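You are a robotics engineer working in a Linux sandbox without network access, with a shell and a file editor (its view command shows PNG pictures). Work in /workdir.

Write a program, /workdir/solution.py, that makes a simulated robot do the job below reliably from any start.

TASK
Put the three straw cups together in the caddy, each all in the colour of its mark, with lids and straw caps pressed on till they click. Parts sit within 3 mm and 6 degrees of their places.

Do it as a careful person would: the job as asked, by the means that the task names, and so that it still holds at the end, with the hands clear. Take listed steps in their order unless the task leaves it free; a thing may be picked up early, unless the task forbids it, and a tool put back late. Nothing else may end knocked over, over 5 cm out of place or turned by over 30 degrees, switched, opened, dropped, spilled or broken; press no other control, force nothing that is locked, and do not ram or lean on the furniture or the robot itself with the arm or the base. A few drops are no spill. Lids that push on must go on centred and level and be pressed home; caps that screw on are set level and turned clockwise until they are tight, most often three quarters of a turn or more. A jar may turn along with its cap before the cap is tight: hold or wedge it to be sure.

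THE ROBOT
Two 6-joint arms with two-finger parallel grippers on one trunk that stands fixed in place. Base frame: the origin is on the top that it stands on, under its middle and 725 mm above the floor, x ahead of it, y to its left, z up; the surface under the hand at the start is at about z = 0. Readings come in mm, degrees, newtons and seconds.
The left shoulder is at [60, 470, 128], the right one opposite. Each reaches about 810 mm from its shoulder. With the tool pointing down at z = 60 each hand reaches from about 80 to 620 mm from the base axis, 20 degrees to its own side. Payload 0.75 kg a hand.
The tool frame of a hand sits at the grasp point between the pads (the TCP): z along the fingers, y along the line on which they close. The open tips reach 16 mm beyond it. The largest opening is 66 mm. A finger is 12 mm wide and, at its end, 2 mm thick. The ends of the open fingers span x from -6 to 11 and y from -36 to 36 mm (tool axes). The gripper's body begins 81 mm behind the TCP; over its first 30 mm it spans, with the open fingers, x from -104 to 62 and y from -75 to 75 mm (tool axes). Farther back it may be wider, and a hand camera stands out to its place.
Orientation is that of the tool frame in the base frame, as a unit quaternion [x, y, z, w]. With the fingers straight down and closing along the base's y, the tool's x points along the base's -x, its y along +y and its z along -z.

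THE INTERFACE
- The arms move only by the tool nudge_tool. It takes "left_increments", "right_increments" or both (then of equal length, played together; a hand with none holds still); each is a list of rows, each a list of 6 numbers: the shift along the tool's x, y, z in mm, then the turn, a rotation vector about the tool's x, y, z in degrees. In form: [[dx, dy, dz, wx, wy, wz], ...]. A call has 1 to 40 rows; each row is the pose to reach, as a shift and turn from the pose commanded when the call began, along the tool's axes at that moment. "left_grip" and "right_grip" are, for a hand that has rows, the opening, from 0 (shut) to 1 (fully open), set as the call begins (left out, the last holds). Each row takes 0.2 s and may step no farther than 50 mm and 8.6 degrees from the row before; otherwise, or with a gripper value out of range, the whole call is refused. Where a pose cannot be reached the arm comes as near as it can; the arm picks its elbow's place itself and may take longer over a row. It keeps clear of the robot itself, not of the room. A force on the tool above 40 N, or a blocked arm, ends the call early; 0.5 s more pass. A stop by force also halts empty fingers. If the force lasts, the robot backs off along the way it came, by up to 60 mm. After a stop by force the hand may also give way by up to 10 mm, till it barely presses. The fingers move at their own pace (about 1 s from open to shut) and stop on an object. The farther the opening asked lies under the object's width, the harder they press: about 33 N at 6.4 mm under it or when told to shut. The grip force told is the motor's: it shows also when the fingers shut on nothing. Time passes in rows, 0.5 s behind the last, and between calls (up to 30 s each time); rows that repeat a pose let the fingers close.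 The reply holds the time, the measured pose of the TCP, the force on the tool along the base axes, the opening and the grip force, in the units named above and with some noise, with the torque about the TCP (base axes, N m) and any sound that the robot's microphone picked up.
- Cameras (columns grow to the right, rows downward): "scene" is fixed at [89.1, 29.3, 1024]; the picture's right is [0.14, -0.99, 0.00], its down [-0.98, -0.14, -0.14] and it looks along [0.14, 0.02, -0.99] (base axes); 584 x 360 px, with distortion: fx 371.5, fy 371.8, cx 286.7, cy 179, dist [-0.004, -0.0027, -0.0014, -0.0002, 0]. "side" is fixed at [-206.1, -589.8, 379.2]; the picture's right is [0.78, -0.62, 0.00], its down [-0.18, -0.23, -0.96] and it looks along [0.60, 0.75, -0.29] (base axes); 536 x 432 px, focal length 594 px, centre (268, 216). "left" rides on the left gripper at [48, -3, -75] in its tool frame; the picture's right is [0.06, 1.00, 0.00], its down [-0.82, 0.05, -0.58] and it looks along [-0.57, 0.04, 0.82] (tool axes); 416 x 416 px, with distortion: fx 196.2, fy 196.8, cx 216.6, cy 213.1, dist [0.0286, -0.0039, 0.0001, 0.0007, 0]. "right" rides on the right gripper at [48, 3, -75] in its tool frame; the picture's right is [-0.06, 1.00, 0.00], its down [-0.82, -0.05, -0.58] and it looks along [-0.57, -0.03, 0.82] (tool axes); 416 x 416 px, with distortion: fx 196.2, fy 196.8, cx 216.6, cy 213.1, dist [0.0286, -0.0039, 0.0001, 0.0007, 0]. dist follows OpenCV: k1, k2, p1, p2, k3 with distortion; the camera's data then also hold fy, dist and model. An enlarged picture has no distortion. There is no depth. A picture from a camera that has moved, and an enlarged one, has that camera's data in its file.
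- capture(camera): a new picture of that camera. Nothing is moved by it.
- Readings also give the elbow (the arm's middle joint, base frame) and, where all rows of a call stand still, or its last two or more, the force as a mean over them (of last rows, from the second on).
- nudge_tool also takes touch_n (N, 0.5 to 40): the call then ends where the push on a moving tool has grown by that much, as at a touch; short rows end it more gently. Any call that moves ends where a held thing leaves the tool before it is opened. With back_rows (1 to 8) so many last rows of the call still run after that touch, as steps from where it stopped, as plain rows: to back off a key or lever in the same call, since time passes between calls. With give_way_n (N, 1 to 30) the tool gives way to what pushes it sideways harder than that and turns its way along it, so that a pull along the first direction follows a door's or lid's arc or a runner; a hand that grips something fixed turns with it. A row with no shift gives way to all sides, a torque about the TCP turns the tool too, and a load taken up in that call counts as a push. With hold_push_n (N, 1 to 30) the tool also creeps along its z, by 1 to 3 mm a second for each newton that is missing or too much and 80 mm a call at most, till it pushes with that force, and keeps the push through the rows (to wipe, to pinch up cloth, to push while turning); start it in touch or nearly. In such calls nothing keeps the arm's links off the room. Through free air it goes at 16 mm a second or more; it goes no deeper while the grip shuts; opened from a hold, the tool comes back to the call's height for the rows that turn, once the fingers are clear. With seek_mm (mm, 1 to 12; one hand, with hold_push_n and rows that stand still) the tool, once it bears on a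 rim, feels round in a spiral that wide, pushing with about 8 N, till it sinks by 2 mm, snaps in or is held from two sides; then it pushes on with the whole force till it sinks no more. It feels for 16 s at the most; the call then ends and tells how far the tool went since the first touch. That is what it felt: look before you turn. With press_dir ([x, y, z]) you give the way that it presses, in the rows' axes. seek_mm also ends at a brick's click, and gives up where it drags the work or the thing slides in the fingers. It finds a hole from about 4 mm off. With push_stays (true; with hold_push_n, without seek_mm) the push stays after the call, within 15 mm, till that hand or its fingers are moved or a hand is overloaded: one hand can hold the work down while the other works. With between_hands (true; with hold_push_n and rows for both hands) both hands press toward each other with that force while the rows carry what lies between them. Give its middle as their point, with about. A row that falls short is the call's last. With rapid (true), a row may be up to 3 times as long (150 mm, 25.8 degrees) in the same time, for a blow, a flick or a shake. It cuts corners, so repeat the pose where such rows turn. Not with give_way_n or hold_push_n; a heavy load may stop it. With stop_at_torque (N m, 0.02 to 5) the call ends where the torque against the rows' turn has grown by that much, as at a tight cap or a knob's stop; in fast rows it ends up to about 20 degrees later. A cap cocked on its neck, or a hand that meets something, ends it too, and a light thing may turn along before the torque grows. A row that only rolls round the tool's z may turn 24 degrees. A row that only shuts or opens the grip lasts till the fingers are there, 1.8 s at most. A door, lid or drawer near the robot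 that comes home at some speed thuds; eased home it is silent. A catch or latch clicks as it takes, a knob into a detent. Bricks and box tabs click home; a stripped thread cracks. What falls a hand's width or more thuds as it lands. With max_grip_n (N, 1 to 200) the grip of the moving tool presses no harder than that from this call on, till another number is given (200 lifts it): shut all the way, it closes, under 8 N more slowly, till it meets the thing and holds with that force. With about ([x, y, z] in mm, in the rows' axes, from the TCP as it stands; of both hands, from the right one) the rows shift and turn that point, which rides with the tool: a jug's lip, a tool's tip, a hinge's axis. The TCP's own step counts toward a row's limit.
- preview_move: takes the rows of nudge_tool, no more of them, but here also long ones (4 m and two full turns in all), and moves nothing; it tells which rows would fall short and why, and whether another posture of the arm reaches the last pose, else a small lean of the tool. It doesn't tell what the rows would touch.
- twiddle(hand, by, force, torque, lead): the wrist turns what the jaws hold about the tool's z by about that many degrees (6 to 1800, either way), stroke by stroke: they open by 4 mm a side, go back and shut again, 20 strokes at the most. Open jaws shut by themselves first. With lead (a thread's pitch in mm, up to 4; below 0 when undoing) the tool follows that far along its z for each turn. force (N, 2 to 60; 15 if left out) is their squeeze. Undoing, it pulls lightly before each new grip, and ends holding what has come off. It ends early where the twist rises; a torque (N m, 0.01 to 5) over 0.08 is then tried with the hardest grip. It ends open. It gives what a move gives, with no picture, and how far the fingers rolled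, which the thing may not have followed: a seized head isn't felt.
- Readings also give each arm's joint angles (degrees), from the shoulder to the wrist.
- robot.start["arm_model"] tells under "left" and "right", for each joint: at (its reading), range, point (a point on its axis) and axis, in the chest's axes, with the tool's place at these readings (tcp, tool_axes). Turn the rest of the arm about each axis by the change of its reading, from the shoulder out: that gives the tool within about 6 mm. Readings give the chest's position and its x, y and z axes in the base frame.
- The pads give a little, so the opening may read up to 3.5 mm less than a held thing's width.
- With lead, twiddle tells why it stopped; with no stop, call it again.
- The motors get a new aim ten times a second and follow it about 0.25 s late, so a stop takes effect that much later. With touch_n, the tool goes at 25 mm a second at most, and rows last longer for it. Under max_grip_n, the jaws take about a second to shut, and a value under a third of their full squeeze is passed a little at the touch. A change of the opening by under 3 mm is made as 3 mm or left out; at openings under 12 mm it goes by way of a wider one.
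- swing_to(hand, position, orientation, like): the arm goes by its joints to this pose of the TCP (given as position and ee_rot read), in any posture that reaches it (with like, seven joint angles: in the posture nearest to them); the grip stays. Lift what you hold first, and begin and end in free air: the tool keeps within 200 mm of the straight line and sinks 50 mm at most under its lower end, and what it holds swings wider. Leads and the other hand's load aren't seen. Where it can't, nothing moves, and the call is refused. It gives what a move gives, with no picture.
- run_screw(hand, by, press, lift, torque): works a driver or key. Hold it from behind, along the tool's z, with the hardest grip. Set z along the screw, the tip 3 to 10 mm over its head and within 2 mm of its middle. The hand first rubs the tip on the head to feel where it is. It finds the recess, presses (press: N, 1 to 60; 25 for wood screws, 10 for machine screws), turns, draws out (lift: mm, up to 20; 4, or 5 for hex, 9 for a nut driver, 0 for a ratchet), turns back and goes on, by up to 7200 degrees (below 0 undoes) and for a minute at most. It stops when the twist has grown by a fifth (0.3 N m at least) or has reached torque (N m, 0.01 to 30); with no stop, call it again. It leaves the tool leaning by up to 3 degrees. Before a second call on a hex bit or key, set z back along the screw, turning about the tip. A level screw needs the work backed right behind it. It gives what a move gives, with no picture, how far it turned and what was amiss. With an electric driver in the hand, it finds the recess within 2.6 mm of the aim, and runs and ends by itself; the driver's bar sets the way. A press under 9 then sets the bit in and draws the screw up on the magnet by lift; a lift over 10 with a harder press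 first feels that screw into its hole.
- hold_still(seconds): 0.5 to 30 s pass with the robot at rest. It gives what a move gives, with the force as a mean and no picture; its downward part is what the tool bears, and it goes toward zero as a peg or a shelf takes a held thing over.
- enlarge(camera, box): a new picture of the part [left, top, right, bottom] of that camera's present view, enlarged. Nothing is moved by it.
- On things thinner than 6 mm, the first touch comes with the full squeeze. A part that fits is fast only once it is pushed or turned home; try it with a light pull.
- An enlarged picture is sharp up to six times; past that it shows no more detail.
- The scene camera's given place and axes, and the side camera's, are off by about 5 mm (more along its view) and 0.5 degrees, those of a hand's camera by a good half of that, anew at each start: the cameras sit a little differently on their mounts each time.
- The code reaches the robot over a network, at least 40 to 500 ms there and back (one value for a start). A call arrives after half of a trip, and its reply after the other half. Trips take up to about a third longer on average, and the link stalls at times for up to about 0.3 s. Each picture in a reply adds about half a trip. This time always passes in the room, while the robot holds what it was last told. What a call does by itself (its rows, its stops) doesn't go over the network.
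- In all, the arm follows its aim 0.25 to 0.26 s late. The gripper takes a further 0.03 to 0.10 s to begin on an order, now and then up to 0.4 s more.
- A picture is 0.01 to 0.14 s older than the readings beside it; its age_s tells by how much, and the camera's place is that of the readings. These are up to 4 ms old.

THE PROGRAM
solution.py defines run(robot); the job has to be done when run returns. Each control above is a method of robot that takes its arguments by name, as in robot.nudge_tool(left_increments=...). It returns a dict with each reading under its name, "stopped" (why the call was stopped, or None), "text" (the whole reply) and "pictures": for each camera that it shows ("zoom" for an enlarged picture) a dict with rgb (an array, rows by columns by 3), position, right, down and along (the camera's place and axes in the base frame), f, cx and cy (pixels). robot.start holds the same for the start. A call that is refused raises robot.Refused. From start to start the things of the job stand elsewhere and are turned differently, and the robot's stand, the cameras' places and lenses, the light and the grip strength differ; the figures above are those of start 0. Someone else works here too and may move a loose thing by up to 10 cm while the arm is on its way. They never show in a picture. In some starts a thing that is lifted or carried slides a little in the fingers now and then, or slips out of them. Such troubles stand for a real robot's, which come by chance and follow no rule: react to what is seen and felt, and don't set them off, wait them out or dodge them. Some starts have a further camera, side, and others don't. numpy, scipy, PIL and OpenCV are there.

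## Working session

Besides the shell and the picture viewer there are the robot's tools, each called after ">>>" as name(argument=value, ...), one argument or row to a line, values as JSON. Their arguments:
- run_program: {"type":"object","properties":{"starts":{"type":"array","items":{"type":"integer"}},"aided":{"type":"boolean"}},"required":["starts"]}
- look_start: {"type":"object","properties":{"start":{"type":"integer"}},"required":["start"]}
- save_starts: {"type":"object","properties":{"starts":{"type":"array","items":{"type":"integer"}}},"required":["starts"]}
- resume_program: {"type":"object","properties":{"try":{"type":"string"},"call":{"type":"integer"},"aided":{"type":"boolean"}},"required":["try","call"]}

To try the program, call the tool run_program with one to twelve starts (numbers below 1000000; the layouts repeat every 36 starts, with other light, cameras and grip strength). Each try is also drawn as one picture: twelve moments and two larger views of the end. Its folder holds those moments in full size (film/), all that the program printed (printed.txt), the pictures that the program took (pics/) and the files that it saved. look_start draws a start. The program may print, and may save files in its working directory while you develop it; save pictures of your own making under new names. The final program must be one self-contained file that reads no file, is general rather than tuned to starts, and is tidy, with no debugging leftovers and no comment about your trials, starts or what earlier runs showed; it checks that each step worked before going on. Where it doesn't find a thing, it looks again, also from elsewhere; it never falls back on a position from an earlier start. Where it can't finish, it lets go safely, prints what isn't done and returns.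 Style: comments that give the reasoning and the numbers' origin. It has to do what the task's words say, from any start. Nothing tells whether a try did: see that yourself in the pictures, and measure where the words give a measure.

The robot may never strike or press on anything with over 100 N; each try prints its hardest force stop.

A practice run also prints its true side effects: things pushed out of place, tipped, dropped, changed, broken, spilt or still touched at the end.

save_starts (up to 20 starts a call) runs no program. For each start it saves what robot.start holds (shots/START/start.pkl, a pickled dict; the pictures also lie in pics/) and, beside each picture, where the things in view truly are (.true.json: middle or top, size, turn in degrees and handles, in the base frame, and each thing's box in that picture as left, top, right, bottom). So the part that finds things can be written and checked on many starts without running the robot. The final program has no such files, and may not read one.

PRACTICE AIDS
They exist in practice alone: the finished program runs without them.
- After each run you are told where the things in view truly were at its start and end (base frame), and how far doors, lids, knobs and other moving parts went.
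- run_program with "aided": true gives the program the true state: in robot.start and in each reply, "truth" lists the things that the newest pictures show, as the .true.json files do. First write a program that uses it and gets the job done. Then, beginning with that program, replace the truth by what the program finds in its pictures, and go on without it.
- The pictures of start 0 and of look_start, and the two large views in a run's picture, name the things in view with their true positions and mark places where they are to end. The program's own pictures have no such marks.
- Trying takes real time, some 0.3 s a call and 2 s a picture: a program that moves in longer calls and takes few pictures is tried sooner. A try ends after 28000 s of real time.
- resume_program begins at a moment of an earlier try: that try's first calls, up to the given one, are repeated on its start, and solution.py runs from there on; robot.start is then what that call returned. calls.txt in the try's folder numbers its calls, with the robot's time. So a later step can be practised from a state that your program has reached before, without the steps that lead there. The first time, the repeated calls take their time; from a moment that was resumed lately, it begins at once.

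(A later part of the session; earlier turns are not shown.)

```bash
cd /workdir && ls -la . src dev runs && cat build.sh && wc -l src/*.py && cat src/a_geom.py src/b_shapes.py src/b_things.py
```

```text
.:
total 100
drwxr-xr-x  9 agent agent  4096 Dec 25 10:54 .
drwxr-xr-x 22 root  root   4096 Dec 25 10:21 ..
drwxr-xr-x  2 agent agent  4096 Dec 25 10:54 __pycache__
-rwxr-xr-x  1 agent agent    90 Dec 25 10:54 build.sh
drwxr-xr-x  2 agent agent  4096 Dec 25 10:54 dev
drwxr-xr-x  2 agent agent  4096 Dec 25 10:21 pics
drwxr-xr-x  8 agent agent  4096 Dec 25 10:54 runs
drwxr-xr-x 38 agent agent  4096 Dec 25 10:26 shots
-rw-r--r--  1 agent agent 60843 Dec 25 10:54 solution.py
drwxr-xr-x  2 agent agent  4096 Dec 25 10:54 src
drwxr-xr-x  3 agent agent  4096 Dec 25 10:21 start0

dev:
total 19176
drwxr-xr-x 2 agent agent    4096 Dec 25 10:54 .
drwxr-xr-x 9 agent agent    4096 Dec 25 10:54 ..
-rw-r--r-- 1 agent agent  358198 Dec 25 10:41 005_start3_ba.pkl
-rw-r--r-- 1 agent agent   48465 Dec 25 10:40 005_start3_init.pkl
-rw-r--r-- 1 agent agent  307566 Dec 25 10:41 005_start6_ba.pkl
-rw-r--r-- 1 agent agent   45357 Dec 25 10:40 005_start6_init.pkl
-rw-r--r-- 1 agent agent    2221 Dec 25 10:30 base.py
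-rw-r--r-- 1 agent agent     852 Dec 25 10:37 cstat.py
-rw-r--r-- 1 agent agent    2160 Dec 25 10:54 dbg.py
-rw-r--r-- 1 agent agent    1313 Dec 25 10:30 e1.py
-rw-r--r-- 1 agent agent    1384 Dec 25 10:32 e2.py
-rw-r--r-- 1 agent agent    1892 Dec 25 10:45 e3.py
-rw-r--r-- 1 agent agent     324 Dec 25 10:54 e4.py
-rw-r--r-- 1 agent agent  137406 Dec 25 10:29 lay.png
-rw-r--r-- 1 agent agent    1642 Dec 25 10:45 lib.py
-rw-r--r-- 1 agent agent 3360372 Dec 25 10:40 m.png
-rw-r--r-- 1 agent agent 2696350 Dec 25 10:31 m2.png
-rw-r--r-- 1 agent agent     748 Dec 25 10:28 mont.py
-rw-r--r-- 1 agent agent     377 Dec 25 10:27 ov.py
-rw-r--r-- 1 agent agent 4184294 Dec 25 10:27 ov0.png
-rw-r--r-- 1 agent agent 4182680 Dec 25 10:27 ov1.png
-rw-r--r-- 1 agent agent 4198274 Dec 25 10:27 ov2.png
-rw-r--r-- 1 agent agent    1599 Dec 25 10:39 shapes0.py
-rw-r--r-- 1 agent agent     337 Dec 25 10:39 t1.py
-rw-r--r-- 1 agent agent    2456 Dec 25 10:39 t2.py
-rw-r--r-- 1 agent agent    3424 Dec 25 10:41 t3.py
-rw-r--r-- 1 agent agent     454 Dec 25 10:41 t4.py
-rw-r--r-- 1 agent agent    2549 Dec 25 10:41 t5.py
-rw-r--r-- 1 agent agent    2006 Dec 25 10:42 t6.py
-rw-r--r-- 1 agent agent     894 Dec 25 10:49 t7.py
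-rw-r--r-- 1 agent agent    1292 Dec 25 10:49 t8.py
-rw-r--r-- 1 agent agent    1128 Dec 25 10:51 t9.py
-rw-r--r-- 1 agent agent     278 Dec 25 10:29 truth.py

runs:
total 32
drwxr-xr-x 8 agent agent 4096 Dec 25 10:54 .
drwxr-xr-x 9 agent agent 4096 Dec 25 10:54 ..
drwxr-xr-x 4 agent agent 4096 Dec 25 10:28 003_start6
drwxr-xr-x 4 agent agent 4096 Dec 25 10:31 004_start6
drwxr-xr-x 4 agent agent 4096 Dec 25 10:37 005_start3
drwxr-xr-x 4 agent agent 4096 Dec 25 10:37 005_start6
drwxr-xr-x 4 agent agent 4096 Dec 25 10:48 006_start0
drwxr-xr-x 4 agent agent 4096 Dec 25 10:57 007_start9

src:
total 88
drwxr-xr-x 2 agent agent  4096 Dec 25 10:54 .
drwxr-xr-x 9 agent agent  4096 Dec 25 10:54 ..
-rw-r--r-- 1 agent agent  2082 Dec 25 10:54 a_geom.py
-rw-r--r-- 1 agent agent  4356 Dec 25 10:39 b_shapes.py
-rw-r--r-- 1 agent agent  2615 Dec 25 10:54 b_things.py
-rw-r--r-- 1 agent agent  8971 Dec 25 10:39 c_view.py
-rw-r--r-- 1 agent agent  3163 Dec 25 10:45 d_chain.py
-rw-r--r-- 1 agent agent  8481 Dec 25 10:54 e_arm.py
-rw-r--r-- 1 agent agent 17901 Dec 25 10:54 f_world.py
-rw-r--r-- 1 agent agent  4476 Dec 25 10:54 g_plan.py
-rw-r--r-- 1 agent agent  6314 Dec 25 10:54 h_survey.py
#!/bin/sh
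cd /workdir; cat src/*.py "$@" > solution.py; python3 -m py_compile solution.py
   79 src/a_geom.py
   94 src/b_shapes.py
   44 src/b_things.py
  184 src/c_view.py
   68 src/d_chain.py
  168 src/e_arm.py
  344 src/f_world.py
   90 src/g_plan.py
  131 src/h_survey.py
 1202 total
import itertools

import cv2
import numpy as np
from scipy.spatial import ConvexHull, cKDTree
from scipy.spatial.transform import Rotation

COLOURS = ("green", "purple", "yellow")
SIDES = ("left", "right")
UP = np.array([0.0, 0.0, 1.0])
DEG = np.pi / 180


# ---------------------------------------------------------------- poses
# A pose is a 4 x 4 matrix in the base frame; lengths are mm, angles radians.

def unit(v):
    v = np.asarray(v, float)
    return v / np.maximum(np.linalg.norm(v, axis=-1, keepdims=True), 1e-12)


def rot(vector):
    return cv2.Rodrigues(np.array(vector, float))[0]


def rotvec(R):
    return Rotation.from_matrix(R).as_rotvec()


def pose(p=(0, 0, 0), R=None):
    T = np.eye(4)
    T[:3, 3] = p
    if R is not None:
        T[:3, :3] = R
    return T


def inv(T):
    return pose(-T[:3, :3].T @ T[:3, 3], T[:3, :3].T)


def apply(T, X):
    return np.asarray(X, float) @ T[:3, :3].T + T[:3, 3]


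def moved(T, step):
    """T shifted by step[:3] and turned about its own origin by step[3:] (base axes)."""
    return pose(T[:3, 3] + step[:3], rot(step[3:]) @ T[:3, :3])


def shifted(T, by):
    return pose(T[:3, 3] + by, T[:3, :3])


def gap(T, goal):
    """The step that moves T to goal."""
    return np.r_[goal[:3, 3] - T[:3, 3], rotvec(goal[:3, :3] @ T[:3, :3].T)]


def turn_between(a, b):
    """The least rotation (as a vector) that lays direction a on direction b."""
    c = np.cross(a, b)
    if np.linalg.norm(c) < 1e-9 and np.dot(a, b) < 0:
        return np.pi * unit(np.cross(a, [0.36, 0.48, 0.8]))
    return unit(c) * np.arctan2(np.linalg.norm(c), np.dot(a, b))


def along(p, axis):
    """Pose of a round part at p whose own z lies along axis."""
    return pose(p, rot(turn_between(UP, unit(axis))))


def heading(angle):
    return np.array([np.cos(angle), np.sin(angle), 0.0])


def tool_axes(yaw, pitch=0.0, lean=0.0):
    """Fingers down with the camera looking toward yaw; pitch raises them that way, lean to the side."""
    return rot(UP * yaw) @ np.diag([-1.0, 1.0, -1.0]) @ rot([0, -pitch, 0]) @ rot([lean, 0, 0])


# ---------------------------------------------------------------- shapes

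class Solid:
    """A union of convex pieces, for lines of sight and clearances."""

    def __init__(self, clouds):
        self.clouds = [np.asarray(c, float) for c in clouds]
        self.planes = [np.unique(ConvexHull(c).equations.round(5), axis=0) for c in self.clouds]
        points = np.vstack(self.clouds)
        self.middle = (points.min(0) + points.max(0)) / 2
        self.radius = np.linalg.norm(points - self.middle, axis=1).max()

    def distance(self, X):
        """Distance of points from the surface, below 0 inside (a lower bound beside corners)."""
        return np.min([(X @ p[:, :3].T + p[:, 3]).max(-1) for p in self.planes], axis=0)

    def hit(self, eye, rays):
        """The multiple of each ray at which it enters, or infinity."""
        first = np.full(len(rays), np.inf)
        for p in self.planes:
            slope = rays @ p[:, :3].T
            t = -(p[:, :3] @ eye + p[:, 3]) / np.where(np.abs(slope) < 1e-9, 1e-9, slope)
            enter = np.where(slope <= -1e-9, t, 0).max(1)
            leave = np.where(slope > -1e-9, t, np.inf).min(1)
            first = np.where(enter < leave, np.minimum(first, enter), first)
        return first


def ring(r, z, n=24, centre=(0, 0)):
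    a = np.arange(n) * 2 * np.pi / n
    return np.c_[centre[0] + r * np.cos(a), centre[1] + r * np.sin(a), np.full(n, float(z))]


def box(xs, ys, zs):
    return np.array(list(itertools.product(xs, ys, zs)), float)


def line(a, b, outward, n):
    """Edge samples from a to b: points, their direction and a direction that leads outward."""
    a, b = np.array(a, float), np.array(b, float)
    X = a + (np.arange(n)[:, None] + 1.0) / (n + 1) * (b - a)
    return X, np.tile(unit(b - a), (n, 1)), np.tile(np.array(outward, float), (n, 1))


def circle(r, z, n, centre=(0, 0)):
    out = ring(1, 0, n)
    return ring(r, z, n, centre), np.cross(UP, out), out


def joined(samples):
    return tuple(np.vstack(part) for part in zip(*samples))


def rectangle(xs, ys, z, spacing):
    nx, ny = (int(abs(v[1] - v[0]) / spacing) for v in (xs, ys))
    return joined([line((xs[0], y, z), (xs[1], y, z), (0, s, 0), nx) for y, s in zip(ys, (-1, 1))]
                  + [line((x, ys[0], z), (x, ys[1], z), (s, 0, 0), ny) for x, s in zip(xs, (-1, 1))])


class Round(Solid):
    """A turned part, from convex profiles of (radius, height); bores are (radius, height, facing)."""

    def __init__(self, profiles, bores=()):
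        super().__init__([np.vstack([ring(r, z) for r, z in p]) for p in profiles])
        self.profiles, self.bores = profiles, bores
        self.length = max(z for p in profiles for _, z in p)

    def edges(self, eye, colour):
        """The outline as seen from eye (in the part's axes), and the dark mouth of a bore."""
        samples, out = [], ring(1, 0, 48)
        reach, bearing = np.hypot(eye[0], eye[1]) + 1e-9, np.arctan2(eye[1], eye[0])
        for profile in self.profiles:
            faces = [(np.tile(-UP, (48, 1)), np.full(48, eye[2] < profile[0][1]))]
            for (r0, z0), (r1, z1) in zip(profile, profile[1:]):
                slope = (r1 - r0) / (z1 - z0)
                limit = (r0 + slope * (eye[2] - z0)) / reach
                faces.append((unit(out - slope * UP), out @ eye > limit * reach))
                if abs(limit) < 1:
                    for a in (bearing + np.arccos(limit), bearing - np.arccos(limit)):
                        h = heading(a)
                        n = int(np.clip(np.hypot(z1 - z0, r1 - r0) / self.radius * 14, 1, 26))
                        samples.append(line(h * r0 + UP * z0, h * r1 + UP * z1, h - slope * UP, n))
            faces.append((np.tile(UP, (48, 1)), np.full(48, eye[2] > profile[-1][1])))
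            for (r, z), (n0, seen0), (n1, seen1) in zip(profile, faces, faces[1:]):
                keep = (seen0 != seen1) & (np.arange(48) % (1 if r > 0.25 * self.radius else 3) == 0)
                X, tangent, _ = circle(r, z, 48)
                samples.append((X[keep], tangent[keep], (n0 + n1)[keep]))
        found = [(colour, True, joined(samples))]
        for r, z, facing in self.bores:
            if facing * (eye[2] - z) > 0.9 * reach:      # else the chamfer hides it
                found.append(("dark", False, circle(r, z, 20)))
        return found


# Sizes of the parts, measured in enlarged pictures. A round part's z leads from its foot to its top.
BEAKER = Round([[(25.5, 0), (26.1, 2), (29.25, 87.5)]])
LID = Round([[(22.3, 0), (27.3, 7), (27.3, 9)], [(29.75, 9), (29.75, 11.3), (29, 12)], [(9, 12), (9, 21)]],
            [(4.45, 18.6, 1)])
STRAW = Round([[(4.1, 0), (4.1, 140)], [(4.2, 125), (7, 128), (7, 130)]], [(2.8, 140, 1)])
CAP = Round([[(8.5, 0), (8.5, 15), (5.6, 20)]], [(4.3, 1.6, -1)])
SHAPES = {"beaker": BEAKER, "lid": LID, "straw": STRAW, "cap": CAP}
HOLDER = Solid([box((-75, 75), (-25, 25), (0, 32))])
STRAW_IN_HOLDER = 5.0           # height of its foot
WELL_PITCH, WELL_Y, WELL_FLOOR, CADDY_TOP, MARK_Y = 82.0, 6.0, 8.0, 32.0, -39.7


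class Caddy(Solid):
    """The white block: three wells along its x, each with a coloured mark at the -y edge."""

    def __init__(self, marks):
        super().__init__([box((-125, 125), (-49, 49), (0, CADDY_TOP))])
        self.marks = marks

    def edges(self, eye, colour):
        X, tangent, outward = rectangle((-125.2, 125.2), (-49.2, 49.2), CADDY_TOP, 6)
        plain = (X[:, 1] > -49) | (np.abs((X[:, 0] + WELL_PITCH / 2) % WELL_PITCH - WELL_PITCH / 2) > 23)
        found = [("white", False, (X[plain], tangent[plain], outward[plain]))]
        for x, mark in zip((-WELL_PITCH, 0, WELL_PITCH), self.marks):
            X, tangent, outward = rectangle((x - 19.9, x + 19.9), (-49, -30.4), CADDY_TOP, 4)
            inner = X[:, 1] > -48
            found.append((mark, False, (X[inner], tangent[inner], outward[inner])))
            found.append(("grey", False, circle(27.3, CADDY_TOP - 2, 30, (x, WELL_Y))))
        return found


# The leaflets are A3 sheets that lean back on a prop; the origin is the middle of the front foot.
LEAFLET = Solid([np.vstack([box((0, 193), (-210, 210), (0,)), box((134,), (-210, 210), (265,))])])
MAST = Solid([np.vstack([ring(50, 0), ring(50, 50), ring(35, 100)]), np.vstack([ring(28, 100), ring(28, 700)])])
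PLINTH = Solid([np.vstack([ring(110, 0), ring(110, 20), ring(70, 80), ring(55, 160)])])

# The hand in tool axes, from the given spans and from pictures of it. A finger's y starts at its pad.
FINGERS = {s: Solid([np.vstack([box((-6.5, 6.5), (0, 2.5 * s), (16,)), box((-25, 34), (0, 31 * s), (-40, -55)),
                                box((-20, 20), (0, 31 * s), (-78,))])]) for s in (1, -1)}
PALM = Solid([box((-27, 27), (-76, 76), (-108, -75)), box((27, 63), (-12, 12), (-95, -64)),
              box((-32, 32), (-32, 32), (-228, -108)), box((-114, -32), (-26, 26), (-150, -97))])
LINK = Solid([np.vstack([ring(45, -20, 8), ring(45, 300, 8)])])
```

```bash
cd /workdir && cat src/c_view.py src/d_chain.py src/e_arm.py
```

```text
# ---------------------------------------------------------------- pictures

def ramp(x, zero, one):
    return np.clip((x - zero) / (one - zero), 0, 1)


class View:
    """One picture with the pose of its camera (x right, y down, z along the view)."""

    def __init__(self, picture, camera, wood=None):
        self.camera = camera
        self.rgb = picture["rgb"].astype(np.float32) / 255
        self.size = np.array(self.rgb.shape[1::-1])
        self.f = np.array([picture["f"], picture.get("fy", picture["f"])])
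        # The given centre counts from the picture's edge, array indices from the first pixel's middle.
        self.centre = np.array([picture["cx"], picture["cy"]]) - 0.5
        self.dist = np.array(picture.get("dist", np.zeros(5)), float)
        u, _, vt = np.linalg.svd(np.c_[picture["right"], picture["down"], picture["along"]])
        self.given = pose(picture["position"], u @ vt)
        self.T = self.given
        self.hsv = cv2.cvtColor(cv2.GaussianBlur(self.rgb, (0, 0), 0.8), cv2.COLOR_RGB2HSV)
        self.wood = wood or self.wood_tone()
        self.maps = {}

    def wood_tone(self):
        """Hue and saturation of the table top: they give this camera's colour cast."""
        h, s, v = self.hsv.reshape(-1, 3).T
        wood = (h > 22) & (h < 44) & (s > 0.3) & (s < 0.6) & (v > 0.35) & (v < 0.97)
        return (np.median(h[wood]), np.median(s[wood])) if wood.mean() > 0.03 else (33.0, 0.42)

    def map(self, name):
        """How much each pixel looks like the named colour, from 0 to 1."""
        if name not in self.maps:
            h, s, v = cv2.split(self.hsv)
            if name == "green":
                m = ramp(h, 62, 88) * ramp(h, 175, 155) * ramp(s, 0.08, 0.2) * ramp(s * v, 0.02, 0.06)
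            elif name == "purple":
                m = ramp(h, 238, 254) * ramp(h, 335, 305) * ramp(s, 0.08, 0.2) * ramp(s * v, 0.02, 0.06)
            elif name == "yellow":
                # Against wood, yellow is greener in the light and more saturated in the shade.
                score = (h - self.wood[0]) / 12 + (s - self.wood[1]) / 0.45
                m = (ramp(score, 0.55, 1.15) * ramp(h, 76, 66) * ramp(h, self.wood[0] - 3, self.wood[0] + 2)
                     * np.maximum(ramp(s, 0.25, 0.4), ramp(s, 0.06, 0.14) * ramp(v, 0.82, 0.92))
                     * ramp(s * v, 0.05, 0.1))
            elif name == "white":
                m = v * (1 - s)
            elif name == "grey":
                m = 1 - v
            else:
                m = -0.5 * np.log(v + 0.04)
            self.maps[name] = m.astype(np.float32)
        return self.maps[name]

    def pixels(self, C):
        """Pixels of points given in the camera's axes."""
        xy = C[..., :2] / np.maximum(C[..., 2:], 1e-3)
        if self.dist.any():
            k1, k2, p1, p2, k3 = self.dist
            x, y = xy[..., 0], xy[..., 1]
            r2 = np.minimum(x * x + y * y, 4.0)
            xy = xy * (1 + r2 * (k1 + r2 * (k2 + r2 * k3)))[..., None] + np.stack(
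                [2 * p1 * x * y + p2 * (r2 + 2 * x * x), p1 * (r2 + 2 * y * y) + 2 * p2 * x * y], -1)
        return xy * self.f + self.centre

    def project(self, X):
        return self.pixels(apply(inv(self.T), X))

    def flat(self, uv):
        """Points at depth 1, in the camera's axes, that show at these pixels."""
        uv = np.asarray(uv, float)
        C = np.concatenate([(uv - self.centre) / self.f, np.ones(uv.shape[:-1] + (1,))], -1)
        for _ in range(5 if self.dist.any() else 0):
            C[..., :2] += (uv - self.pixels(C)) / self.f
        return C

    def rays(self, uv):
        return self.flat(uv) @ self.T[:3, :3].T

    def on_level(self, uv, z):
        rays = self.rays(uv)
        return self.T[:3, 3] + rays * ((z - self.T[2, 3]) / np.minimum(rays[..., 2:], -1e-3))

    def depth(self, X):
        return (np.asarray(X) - self.T[:3, 3]) @ self.T[:3, 2]

    def inside(self, uv, margin=0):
        return np.all((uv >= margin) & (uv <= self.size - 1 - margin), axis=-1)

    def sample(self, image, uv):
        uv = uv.astype(np.float32)
        return cv2.remap(image, uv[..., 0], uv[..., 1], cv2.INTER_LINEAR, borderMode=cv2.BORDER_REPLICATE)

    def find_edges(self, name, uv, normal, reach):
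        """Where, along each outward normal, the named colour ends: offsets in pixels and weights."""
        s = np.arange(-np.ceil(reach) - 4, np.ceil(reach) + 4.1, 0.5)
        points = uv[:, None] + s[None, :, None] * normal[:, None]
        total = np.cumsum(self.sample(self.map(name), points), axis=1)
        fall = (2 * total[:, 4:-4] - total[:, :-8] - total[:, 8:]) / 4       # 2 px in against 2 px out
        fall, at = fall[:, 4:-4], s[8:-8] + 0.25
        best = np.argmax(fall * (1 - 0.5 * (at / (reach + 1)) ** 2), axis=1)
        rows = np.arange(len(uv))
        strength = fall[rows, best] * (1 if name in COLOURS else 4)
        # The colour maps are not linear, so the edge is placed half way between the colours beside it.
        near = np.arange(-3, 3.1, 0.5)
        offset = at[best]
        for _ in range(2):
            rgb = self.sample(self.rgb, uv[:, None] + (offset[:, None] + near)[..., None] * normal[:, None])
            change = rgb[:, 1:3].mean(1) - rgb[:, -3:-1].mean(1)
            slope = np.maximum(np.einsum("nsc,nc->ns", rgb[:, :-1] - rgb[:, 1:], change), 0) ** 2
            offset = offset + slope @ (near[:-1] + 0.25) / (slope.sum(1) + 1e-12)
        found = uv + offset[:, None] * normal
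        good = (np.abs(offset - at[best]) < 2.5) & self.inside(found, 3)
        return offset, ramp(strength, 0.15, 0.5) * good


class Edges:
    """Points of a shape, each matched with the plane through the camera on which it was seen."""

    def __init__(self, view, shape, T, colour, reach, blockers=()):
        self.view = view
        to_part = inv(T) @ view.T
        to_camera = inv(to_part)
        eye = to_part[:3, 3]
        kept, self.expected = [], 0
        for name, outline, (X, tangent, outward) in shape.edges(eye, colour):
            C = apply(to_camera, X)
            uv = view.pixels(C)
            ok = (C[:, 2] > 15) & view.inside(uv, 4)
            if not ok.any():
                continue
            X, C, uv = X[ok], C[ok], uv[ok]
            t = unit(view.pixels(apply(to_camera, X + 0.05 * tangent[ok])) - uv)
            normal = np.c_[t[:, 1], -t[:, 0]]
            out = view.pixels(apply(to_camera, X + 0.05 * outward[ok])) - uv
            normal *= np.where((normal * out).sum(1) < 0, -1, 1)[:, None]
            ok = np.ones(len(X), bool)
            beside = view.flat(uv + 2 * normal) * C[:, 2:]
            if outline:
                ok &= np.isinf(shape.hit(eye, beside @ to_part[:3, :3].T))
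            for other, T_other, other_colour in blockers:
                M = inv(T_other) @ view.T
                for rays in (beside, view.flat(uv - 2 * normal) * C[:, 2:]):
                    ok &= other.hit(M[:3, 3], rays @ M[:3, :3].T) > (1e9 if other_colour == name else 0.995)
            if not ok.any():
                continue
            self.expected += ok.sum()
            X, uv, normal, t = X[ok], uv[ok], normal[ok], t[ok]
            offset, weight = view.find_edges(name, uv, normal, reach)
            found = uv + offset[:, None] * normal
            at = view.flat(found)
            plane = np.cross(at, view.flat(found + t))
            plane /= (plane * view.flat(found + normal)).sum(1)[:, None]     # so that it reads in pixels
            kept.append((X[weight > 0], plane[weight > 0], weight[weight > 0]))
        empty = (np.zeros((0, 3)), np.zeros((0, 3)), np.zeros(0))
        self.X, self.plane, self.weight = (np.concatenate(part) for part in zip(empty, *kept))

    def residuals(self, T_camera, T):
        """Misfits in pixels, their gradients for a shift of the points, and the points."""
        X = apply(T, self.X)
        C = apply(inv(T_camera), X)
        r = (self.plane * C).sum(1) / C[:, 2]
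        return r, (self.plane - r[:, None] * UP) / C[:, 2:] @ T_camera[:3, :3].T, X

    def normal_form(self, T_camera, T, scale):
        """Information and pull for a step of the part (see moved), with outliers weighted down."""
        r, gradient, X = self.residuals(T_camera, T)
        J = np.c_[gradient, np.cross(X - T[:3, 3], gradient)]
        w = self.weight / (1 + (r / scale) ** 2) ** 2
        # Neighbouring samples err alike: an outline counts as 25 readings of 0.5 px at most.
        w = w / max(1, len(w) / 25) / max(0.5, scale / 2) ** 2
        return J.T @ (J * w[:, None]), -J.T @ (w * r)

    def support(self, T_camera, T, tolerance):
        """How many samples lie on an edge."""
        return self.weight[np.abs(self.residuals(T_camera, T)[0]) < tolerance].sum()


def carried_to(T_from, T_to):
    """The matrix that tells a step about one origin as a step about another."""
    A = np.eye(6)
    A[:3, 3:] = np.cross(np.eye(3), T_to[:3, 3] - T_from[:3, 3]).T
    return A


# ---------------------------------------------------------------- kinematics

JOINTS = [0, 1, 3, 4, 5, 6]     # the third of the seven readings is no joint


def wrapped(angle):
    return (angle + np.pi) % (2 * np.pi) - np.pi


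class Chain:
    """An arm as its readings tell it: waist, shoulder, elbow and a wrist whose three axes meet."""

    def __init__(self, model, chest):
        self.limits = np.array(model["range"])[JOINTS] * DEG
        self.points = np.array(model["point"])[JOINTS] + chest
        self.axes = unit(np.array(model["axis"])[JOINTS])
        u, _, vt = np.linalg.svd(np.array(model["tool_axes"]).T)
        self.tool = pose(np.array(model["tcp"]) + chest, u @ vt)
        # From here on the model holds at all joints 0, where forearm and tool are in line.
        self.tool, self.points, self.axes = self.frames(-np.array(model["at"])[JOINTS] * DEG)
        self.hand_length = np.linalg.norm(self.tool[:3, 3] - self.points[4])

    def frames(self, q):
        """The tool's pose, and a point on each joint's axis with its direction."""
        R, p = np.eye(3), np.zeros(3)
        points, axes = np.empty((6, 3)), np.empty((6, 3))
        for j in range(6):
            points[j], axes[j] = R @ self.points[j] + p, R @ self.axes[j]
            R = R @ rot(self.axes[j] * q[j])
            p = points[j] - R @ self.points[j]
        return pose(p, R) @ self.tool, points, axes

    def forward(self, q):
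        return self.frames(q)[0]

    def jacobian(self, q):
        T, points, axes = self.frames(q)
        return np.vstack([np.cross(axes, T[:3, 3] - points).T, axes.T])

    def inverse(self, T):
        """Joint angles with the elbow up and the wrist bent forward, or None out of range."""
        def angle(a, b, axis):
            a, b = a - axis * (a @ axis), b - axis * (b @ axis)
            return np.arctan2(np.cross(a, b) @ axis, a @ b)

        shoulder, elbow, wrist, axes = self.points[1], self.points[2], self.points[4], self.axes
        aim = T[:3, 3] - self.hand_length * T[:3, 2] - shoulder
        upper, fore = elbow - shoulder, wrist - elbow
        cosine = (aim @ aim - upper @ upper - fore @ fore) / 2 / np.linalg.norm(upper) / np.linalg.norm(fore)
        if abs(cosine) > 0.995:
            return None
        q = np.zeros(6)
        q[0] = angle(np.cross(axes[1], UP) * np.sign(axes[1, 1]), aim, axes[0])
        q[2] = np.sign(axes[2, 1]) * np.arccos(cosine) - angle(upper, fore, axes[2])
        R = rot(axes[0] * q[0])
        q[1] = angle(upper + rot(axes[2] * q[2]) @ fore, R.T @ aim, axes[1])
        R = (R @ rot(axes[1] * q[1]) @ rot(axes[2] * q[2])).T @ T[:3, :3] @ self.tool[:3, :3].T
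        pointing = R @ self.tool[:3, 2]
        q[4] = np.arccos(np.clip(pointing @ self.tool[:3, 2], -1, 1))
        q[3] = angle(rot(axes[4] * q[4]) @ self.tool[:3, 2], pointing, axes[3])
        q[5] = rotvec((rot(axes[3] * q[3]) @ rot(axes[4] * q[4])).T @ R) @ axes[5]
        return q

    def margin(self, q):
        """Degrees to the nearest end of a joint, or to the straight wrist."""
        return min((q - self.limits[:, 0]).min(), (self.limits[:, 1] - q).min(), q[4] - 10 * DEG) / DEG


# ---------------------------------------------------------------- arms

# Measured by sweeping the joints: they yield by SOFT (rad per N m) and stick within +-PLAY of their aim.
SOFT = np.array([0.1, 0.18, 0.055, 0.55, 0.2, 0.5]) * DEG
PLAY = np.array([0.13, 0.60, 0.36, 0.15, 0.21, 0.13]) * DEG
PLAY_PER_LOAD = np.array([0, 0.05, 0, 0, 0, 0]) * DEG
# What the readings may be off by: joint zeros, the seat of the arm, the seat of its camera.
ARM_DOUBT = np.r_[np.array([2, 1.5, 1.5, 4, 2, 2]) * DEG, [2.5] * 3, [0.6 * DEG] * 3, [3.5] * 3, [0.4 * DEG] * 3]
FULL_OPENING = 66.0


class Trouble(Exception):
    """A step did not work; the message says what was seen or felt."""


class Arm:
    """Moves one hand to true poses, allowing for calibration, sag and sticking joints."""

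    def __init__(self, station, side):
        self.station, self.side = station, side
        start = station.robot.start
        self.chain = Chain(start["arm_model"][side], np.round(start["chest position"]))
        self.shoulder = self.chain.points[1]
        self.errors = np.zeros(18)
        self.slack = np.zeros(6)        # aim minus place of each joint, apart from the sag
        self.held, self.in_hand = None, None
        self.read(start)

    def read(self, reply):
        """Joint angles come rounded to 0.1 degrees; the tool's place refines them."""
        q = np.array(reply[self.side + "_joint angles"])[JOINTS] * DEG
        T = pose(reply[self.side + "_position"], Rotation.from_quat(reply[self.side + "_ee_rot"]).as_matrix())
        noise = np.array([0.05] * 3 + [0.05 * DEG] * 3)
        A = np.vstack([np.eye(6) / (0.035 * DEG), self.chain.jacobian(q) / noise[:, None]])
        self.q = q + np.linalg.lstsq(A, np.r_[np.zeros(6), gap(self.chain.forward(q), T) / noise], rcond=None)[0]
        self.width = reply[self.side + "_gripper_width"]
        self.force = np.array(reply.get(self.side + "_mean force", reply[self.side + "_wrist_force"]))

    def seat(self):
        turn = rot(self.errors[9:12])
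        return pose(self.errors[6:9] + self.shoulder - turn @ self.shoulder, turn)

    def pose_at(self, q):
        return self.seat() @ self.chain.forward(q + self.errors[:6])

    @property
    def pose(self):
        return self.pose_at(self.q)

    def solve(self, T, margin=2):
        q = self.chain.inverse(inv(self.seat()) @ T)
        if q is None or self.chain.margin(q - self.errors[:6]) < margin:
            return None
        return q - self.errors[:6]

    def camera(self, view):
        """True pose of this hand's camera in a view, and how it changes with each of the errors."""
        T, points, axes = self.chain.frames(view.q + self.errors[:6])
        T = (self.seat() @ T @ inv(self.chain.forward(view.q)) @ view.given
             @ pose(self.errors[12:15], rot(self.errors[15:])))
        A = np.zeros((6, 18))
        A[:3, :6], A[3:, :6] = np.cross(axes, T[:3, 3] - points).T, axes.T
        A[:, 6:12] = carried_to(pose(self.shoulder), T)
        A[:3, 12:15] = A[3:, 15:] = T[:3, :3]
        return T, A

    def bodies(self, q=None, width=None):
        """Fingers, palm, forearm and upper arm, each with its pose."""
        T, points, _ = self.chain.frames((self.q if q is None else q) + self.errors[:6])
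        T, points = self.seat() @ T, apply(self.seat(), points)
        half = (self.width if width is None else width) / 2
        return ([(FINGERS[s], T @ pose([0, s * half, 0])) for s in (1, -1)] + [(PALM, T)]
                + [(LINK, along(points[a], points[b] - points[a])) for a, b in ((2, 4), (1, 2))])

    def sag_and_play(self, q):
        T, points, axes = self.chain.frames(q)
        load = np.zeros(6)
        for kg, at, last in ((0.8, (points[1] + points[2]) / 2, 2), (0.75, 0.4 * points[2] + 0.6 * points[4], 3),
                             (0.9, points[4] + 80 * T[:3, 2], 5)):
            load[:last] += (axes * np.cross(at - points, UP)).sum(1)[:last] * kg * 9.81e-3
        return SOFT * load, PLAY + PLAY_PER_LOAD * np.abs(load)

    def send(self, aims, touching=False, **options):
        """Plays joint aims as rows. In contact the aim may run ahead of a joint by more than its play."""
        for first in range(0, len(aims), 40):
            part = aims[first:first + 40] if first else aims[:40]
            back = inv(self.chain.forward(self.q + self.sag_and_play(self.q)[0] + self.slack)) if not first else back
            steps = [back @ self.chain.forward(aim) for aim in part]
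            rows = [np.r_[D[:3, 3], rotvec(D[:3, :3]) / DEG].tolist() for D in steps]
            reply = self.station.call("nudge_tool", **{self.side + "_increments": rows}, **options)
            back = inv(self.chain.forward(part[-1]))
            if reply["stopped"]:
                break
        sag, play = self.sag_and_play(self.q)
        self.slack = part[-1] - self.q - sag
        if reply["stopped"]:
            self.slack = np.zeros(6)
        elif not touching:
            self.slack = np.clip(self.slack, -play, play)
        return reply

    def follow(self, path, speed=45.0, rest=1, touching=False, **options):
        """Goes through joint places; speed is mm a row. Each joint's aim leads it by its play."""
        aims, here, slack = [], self.q, self.slack
        aim = here + self.sag_and_play(here)[0] + slack
        for q in path:
            sag, play = self.sag_and_play(q)
            slack = np.where(np.abs(q - here) > 0.015 * DEG, np.sign(q - here) * play, np.clip(slack, -play, play))
            here = q
            goal = q + sag + slack
            step = np.abs(self.chain.jacobian(q) @ (goal - aim))
            n = int(max(np.linalg.norm(step[:3]) / speed, np.linalg.norm(step[3:]) / (8 * DEG))) + 1
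            aims += [aim + (goal - aim) * (k + 1) / n for k in range(n)]
            aim = goal
        reply = self.send(aims + [aim] * rest, touching, **options)
        if reply["stopped"]:
            raise Trouble(f"the {self.side} arm was stopped: {reply['stopped']}")
        return reply

    def straight(self, start, goal, spacing):
        """Joint places along a straight line between two poses, or None if it leaves the reach."""
        step = gap(start, goal)
        n = int(max(np.linalg.norm(step[:3]) / spacing, np.linalg.norm(step[3:]) / (5 * DEG))) + 1
        path = [self.solve(moved(start, step * (k + 1) / n), 0.5) for k in range(n)]
        if any(q is None for q in path) or np.abs(np.diff(path + path[-1:], axis=0)).max() > 40 * DEG:
            return None
        return path

    def glide(self, goal, spacing=12.0, **options):
        path = self.straight(self.pose, goal, spacing)
        if path is None:
            raise Trouble(f"the {self.side} arm cannot reach along a line")
        return self.follow(path, **options)

    def miss(self, goal, point):
        """How far a point of the tool, and the tool's axes, are from where goal has them."""
        return gap(self.pose @ pose(point), goal @ pose(point))

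    def correct(self, goal, point=(0, 0, 0), **options):
        """One small step to goal. Shoulder and elbow have much play, so a slight lean is preferred
        to turning them back."""
        J = carried_to(self.pose, self.pose @ pose(point)) @ self.chain.jacobian(self.q)
        weights = 1 / np.array([0.15] * 3 + [0.5 * DEG] * 3)
        miss = self.miss(goal, point) * weights
        best = None
        for still in ((), (1,), (2,), (1, 2)):
            used = np.array([j not in still for j in range(6)])
            A = J * weights[:, None] * used
            step = np.linalg.solve(A.T @ A + np.eye(6) / (3 * DEG) ** 2, A.T @ miss)
            cost = np.sum((A @ step - miss) ** 2) + (step * self.slack < 0) @ [0, 3.0, 1.0, 0, 0, 0]
            if best is None or cost < best[0]:
                best = cost, step
        return self.follow([self.q + best[1]], rest=2, **options)

    def settle(self, goal, within=0.6, point=(0, 0, 0), tries=6):
        for _ in range(tries):
            miss = self.miss(goal, point)
            if np.linalg.norm(miss[:3]) < within and np.linalg.norm(miss[3:]) < 1.5 * DEG:
                break
            self.correct(goal, point)
        return np.linalg.norm(self.miss(goal, point)[:3])

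    def grip(self, width, force=200, rows=1):
        aim = self.q + self.sag_and_play(self.q)[0] + self.slack
        return self.send([aim] * rows, True, **{self.side + "_grip": float(np.clip(width / FULL_OPENING, 0, 1))},
                         max_grip_n=force)
```

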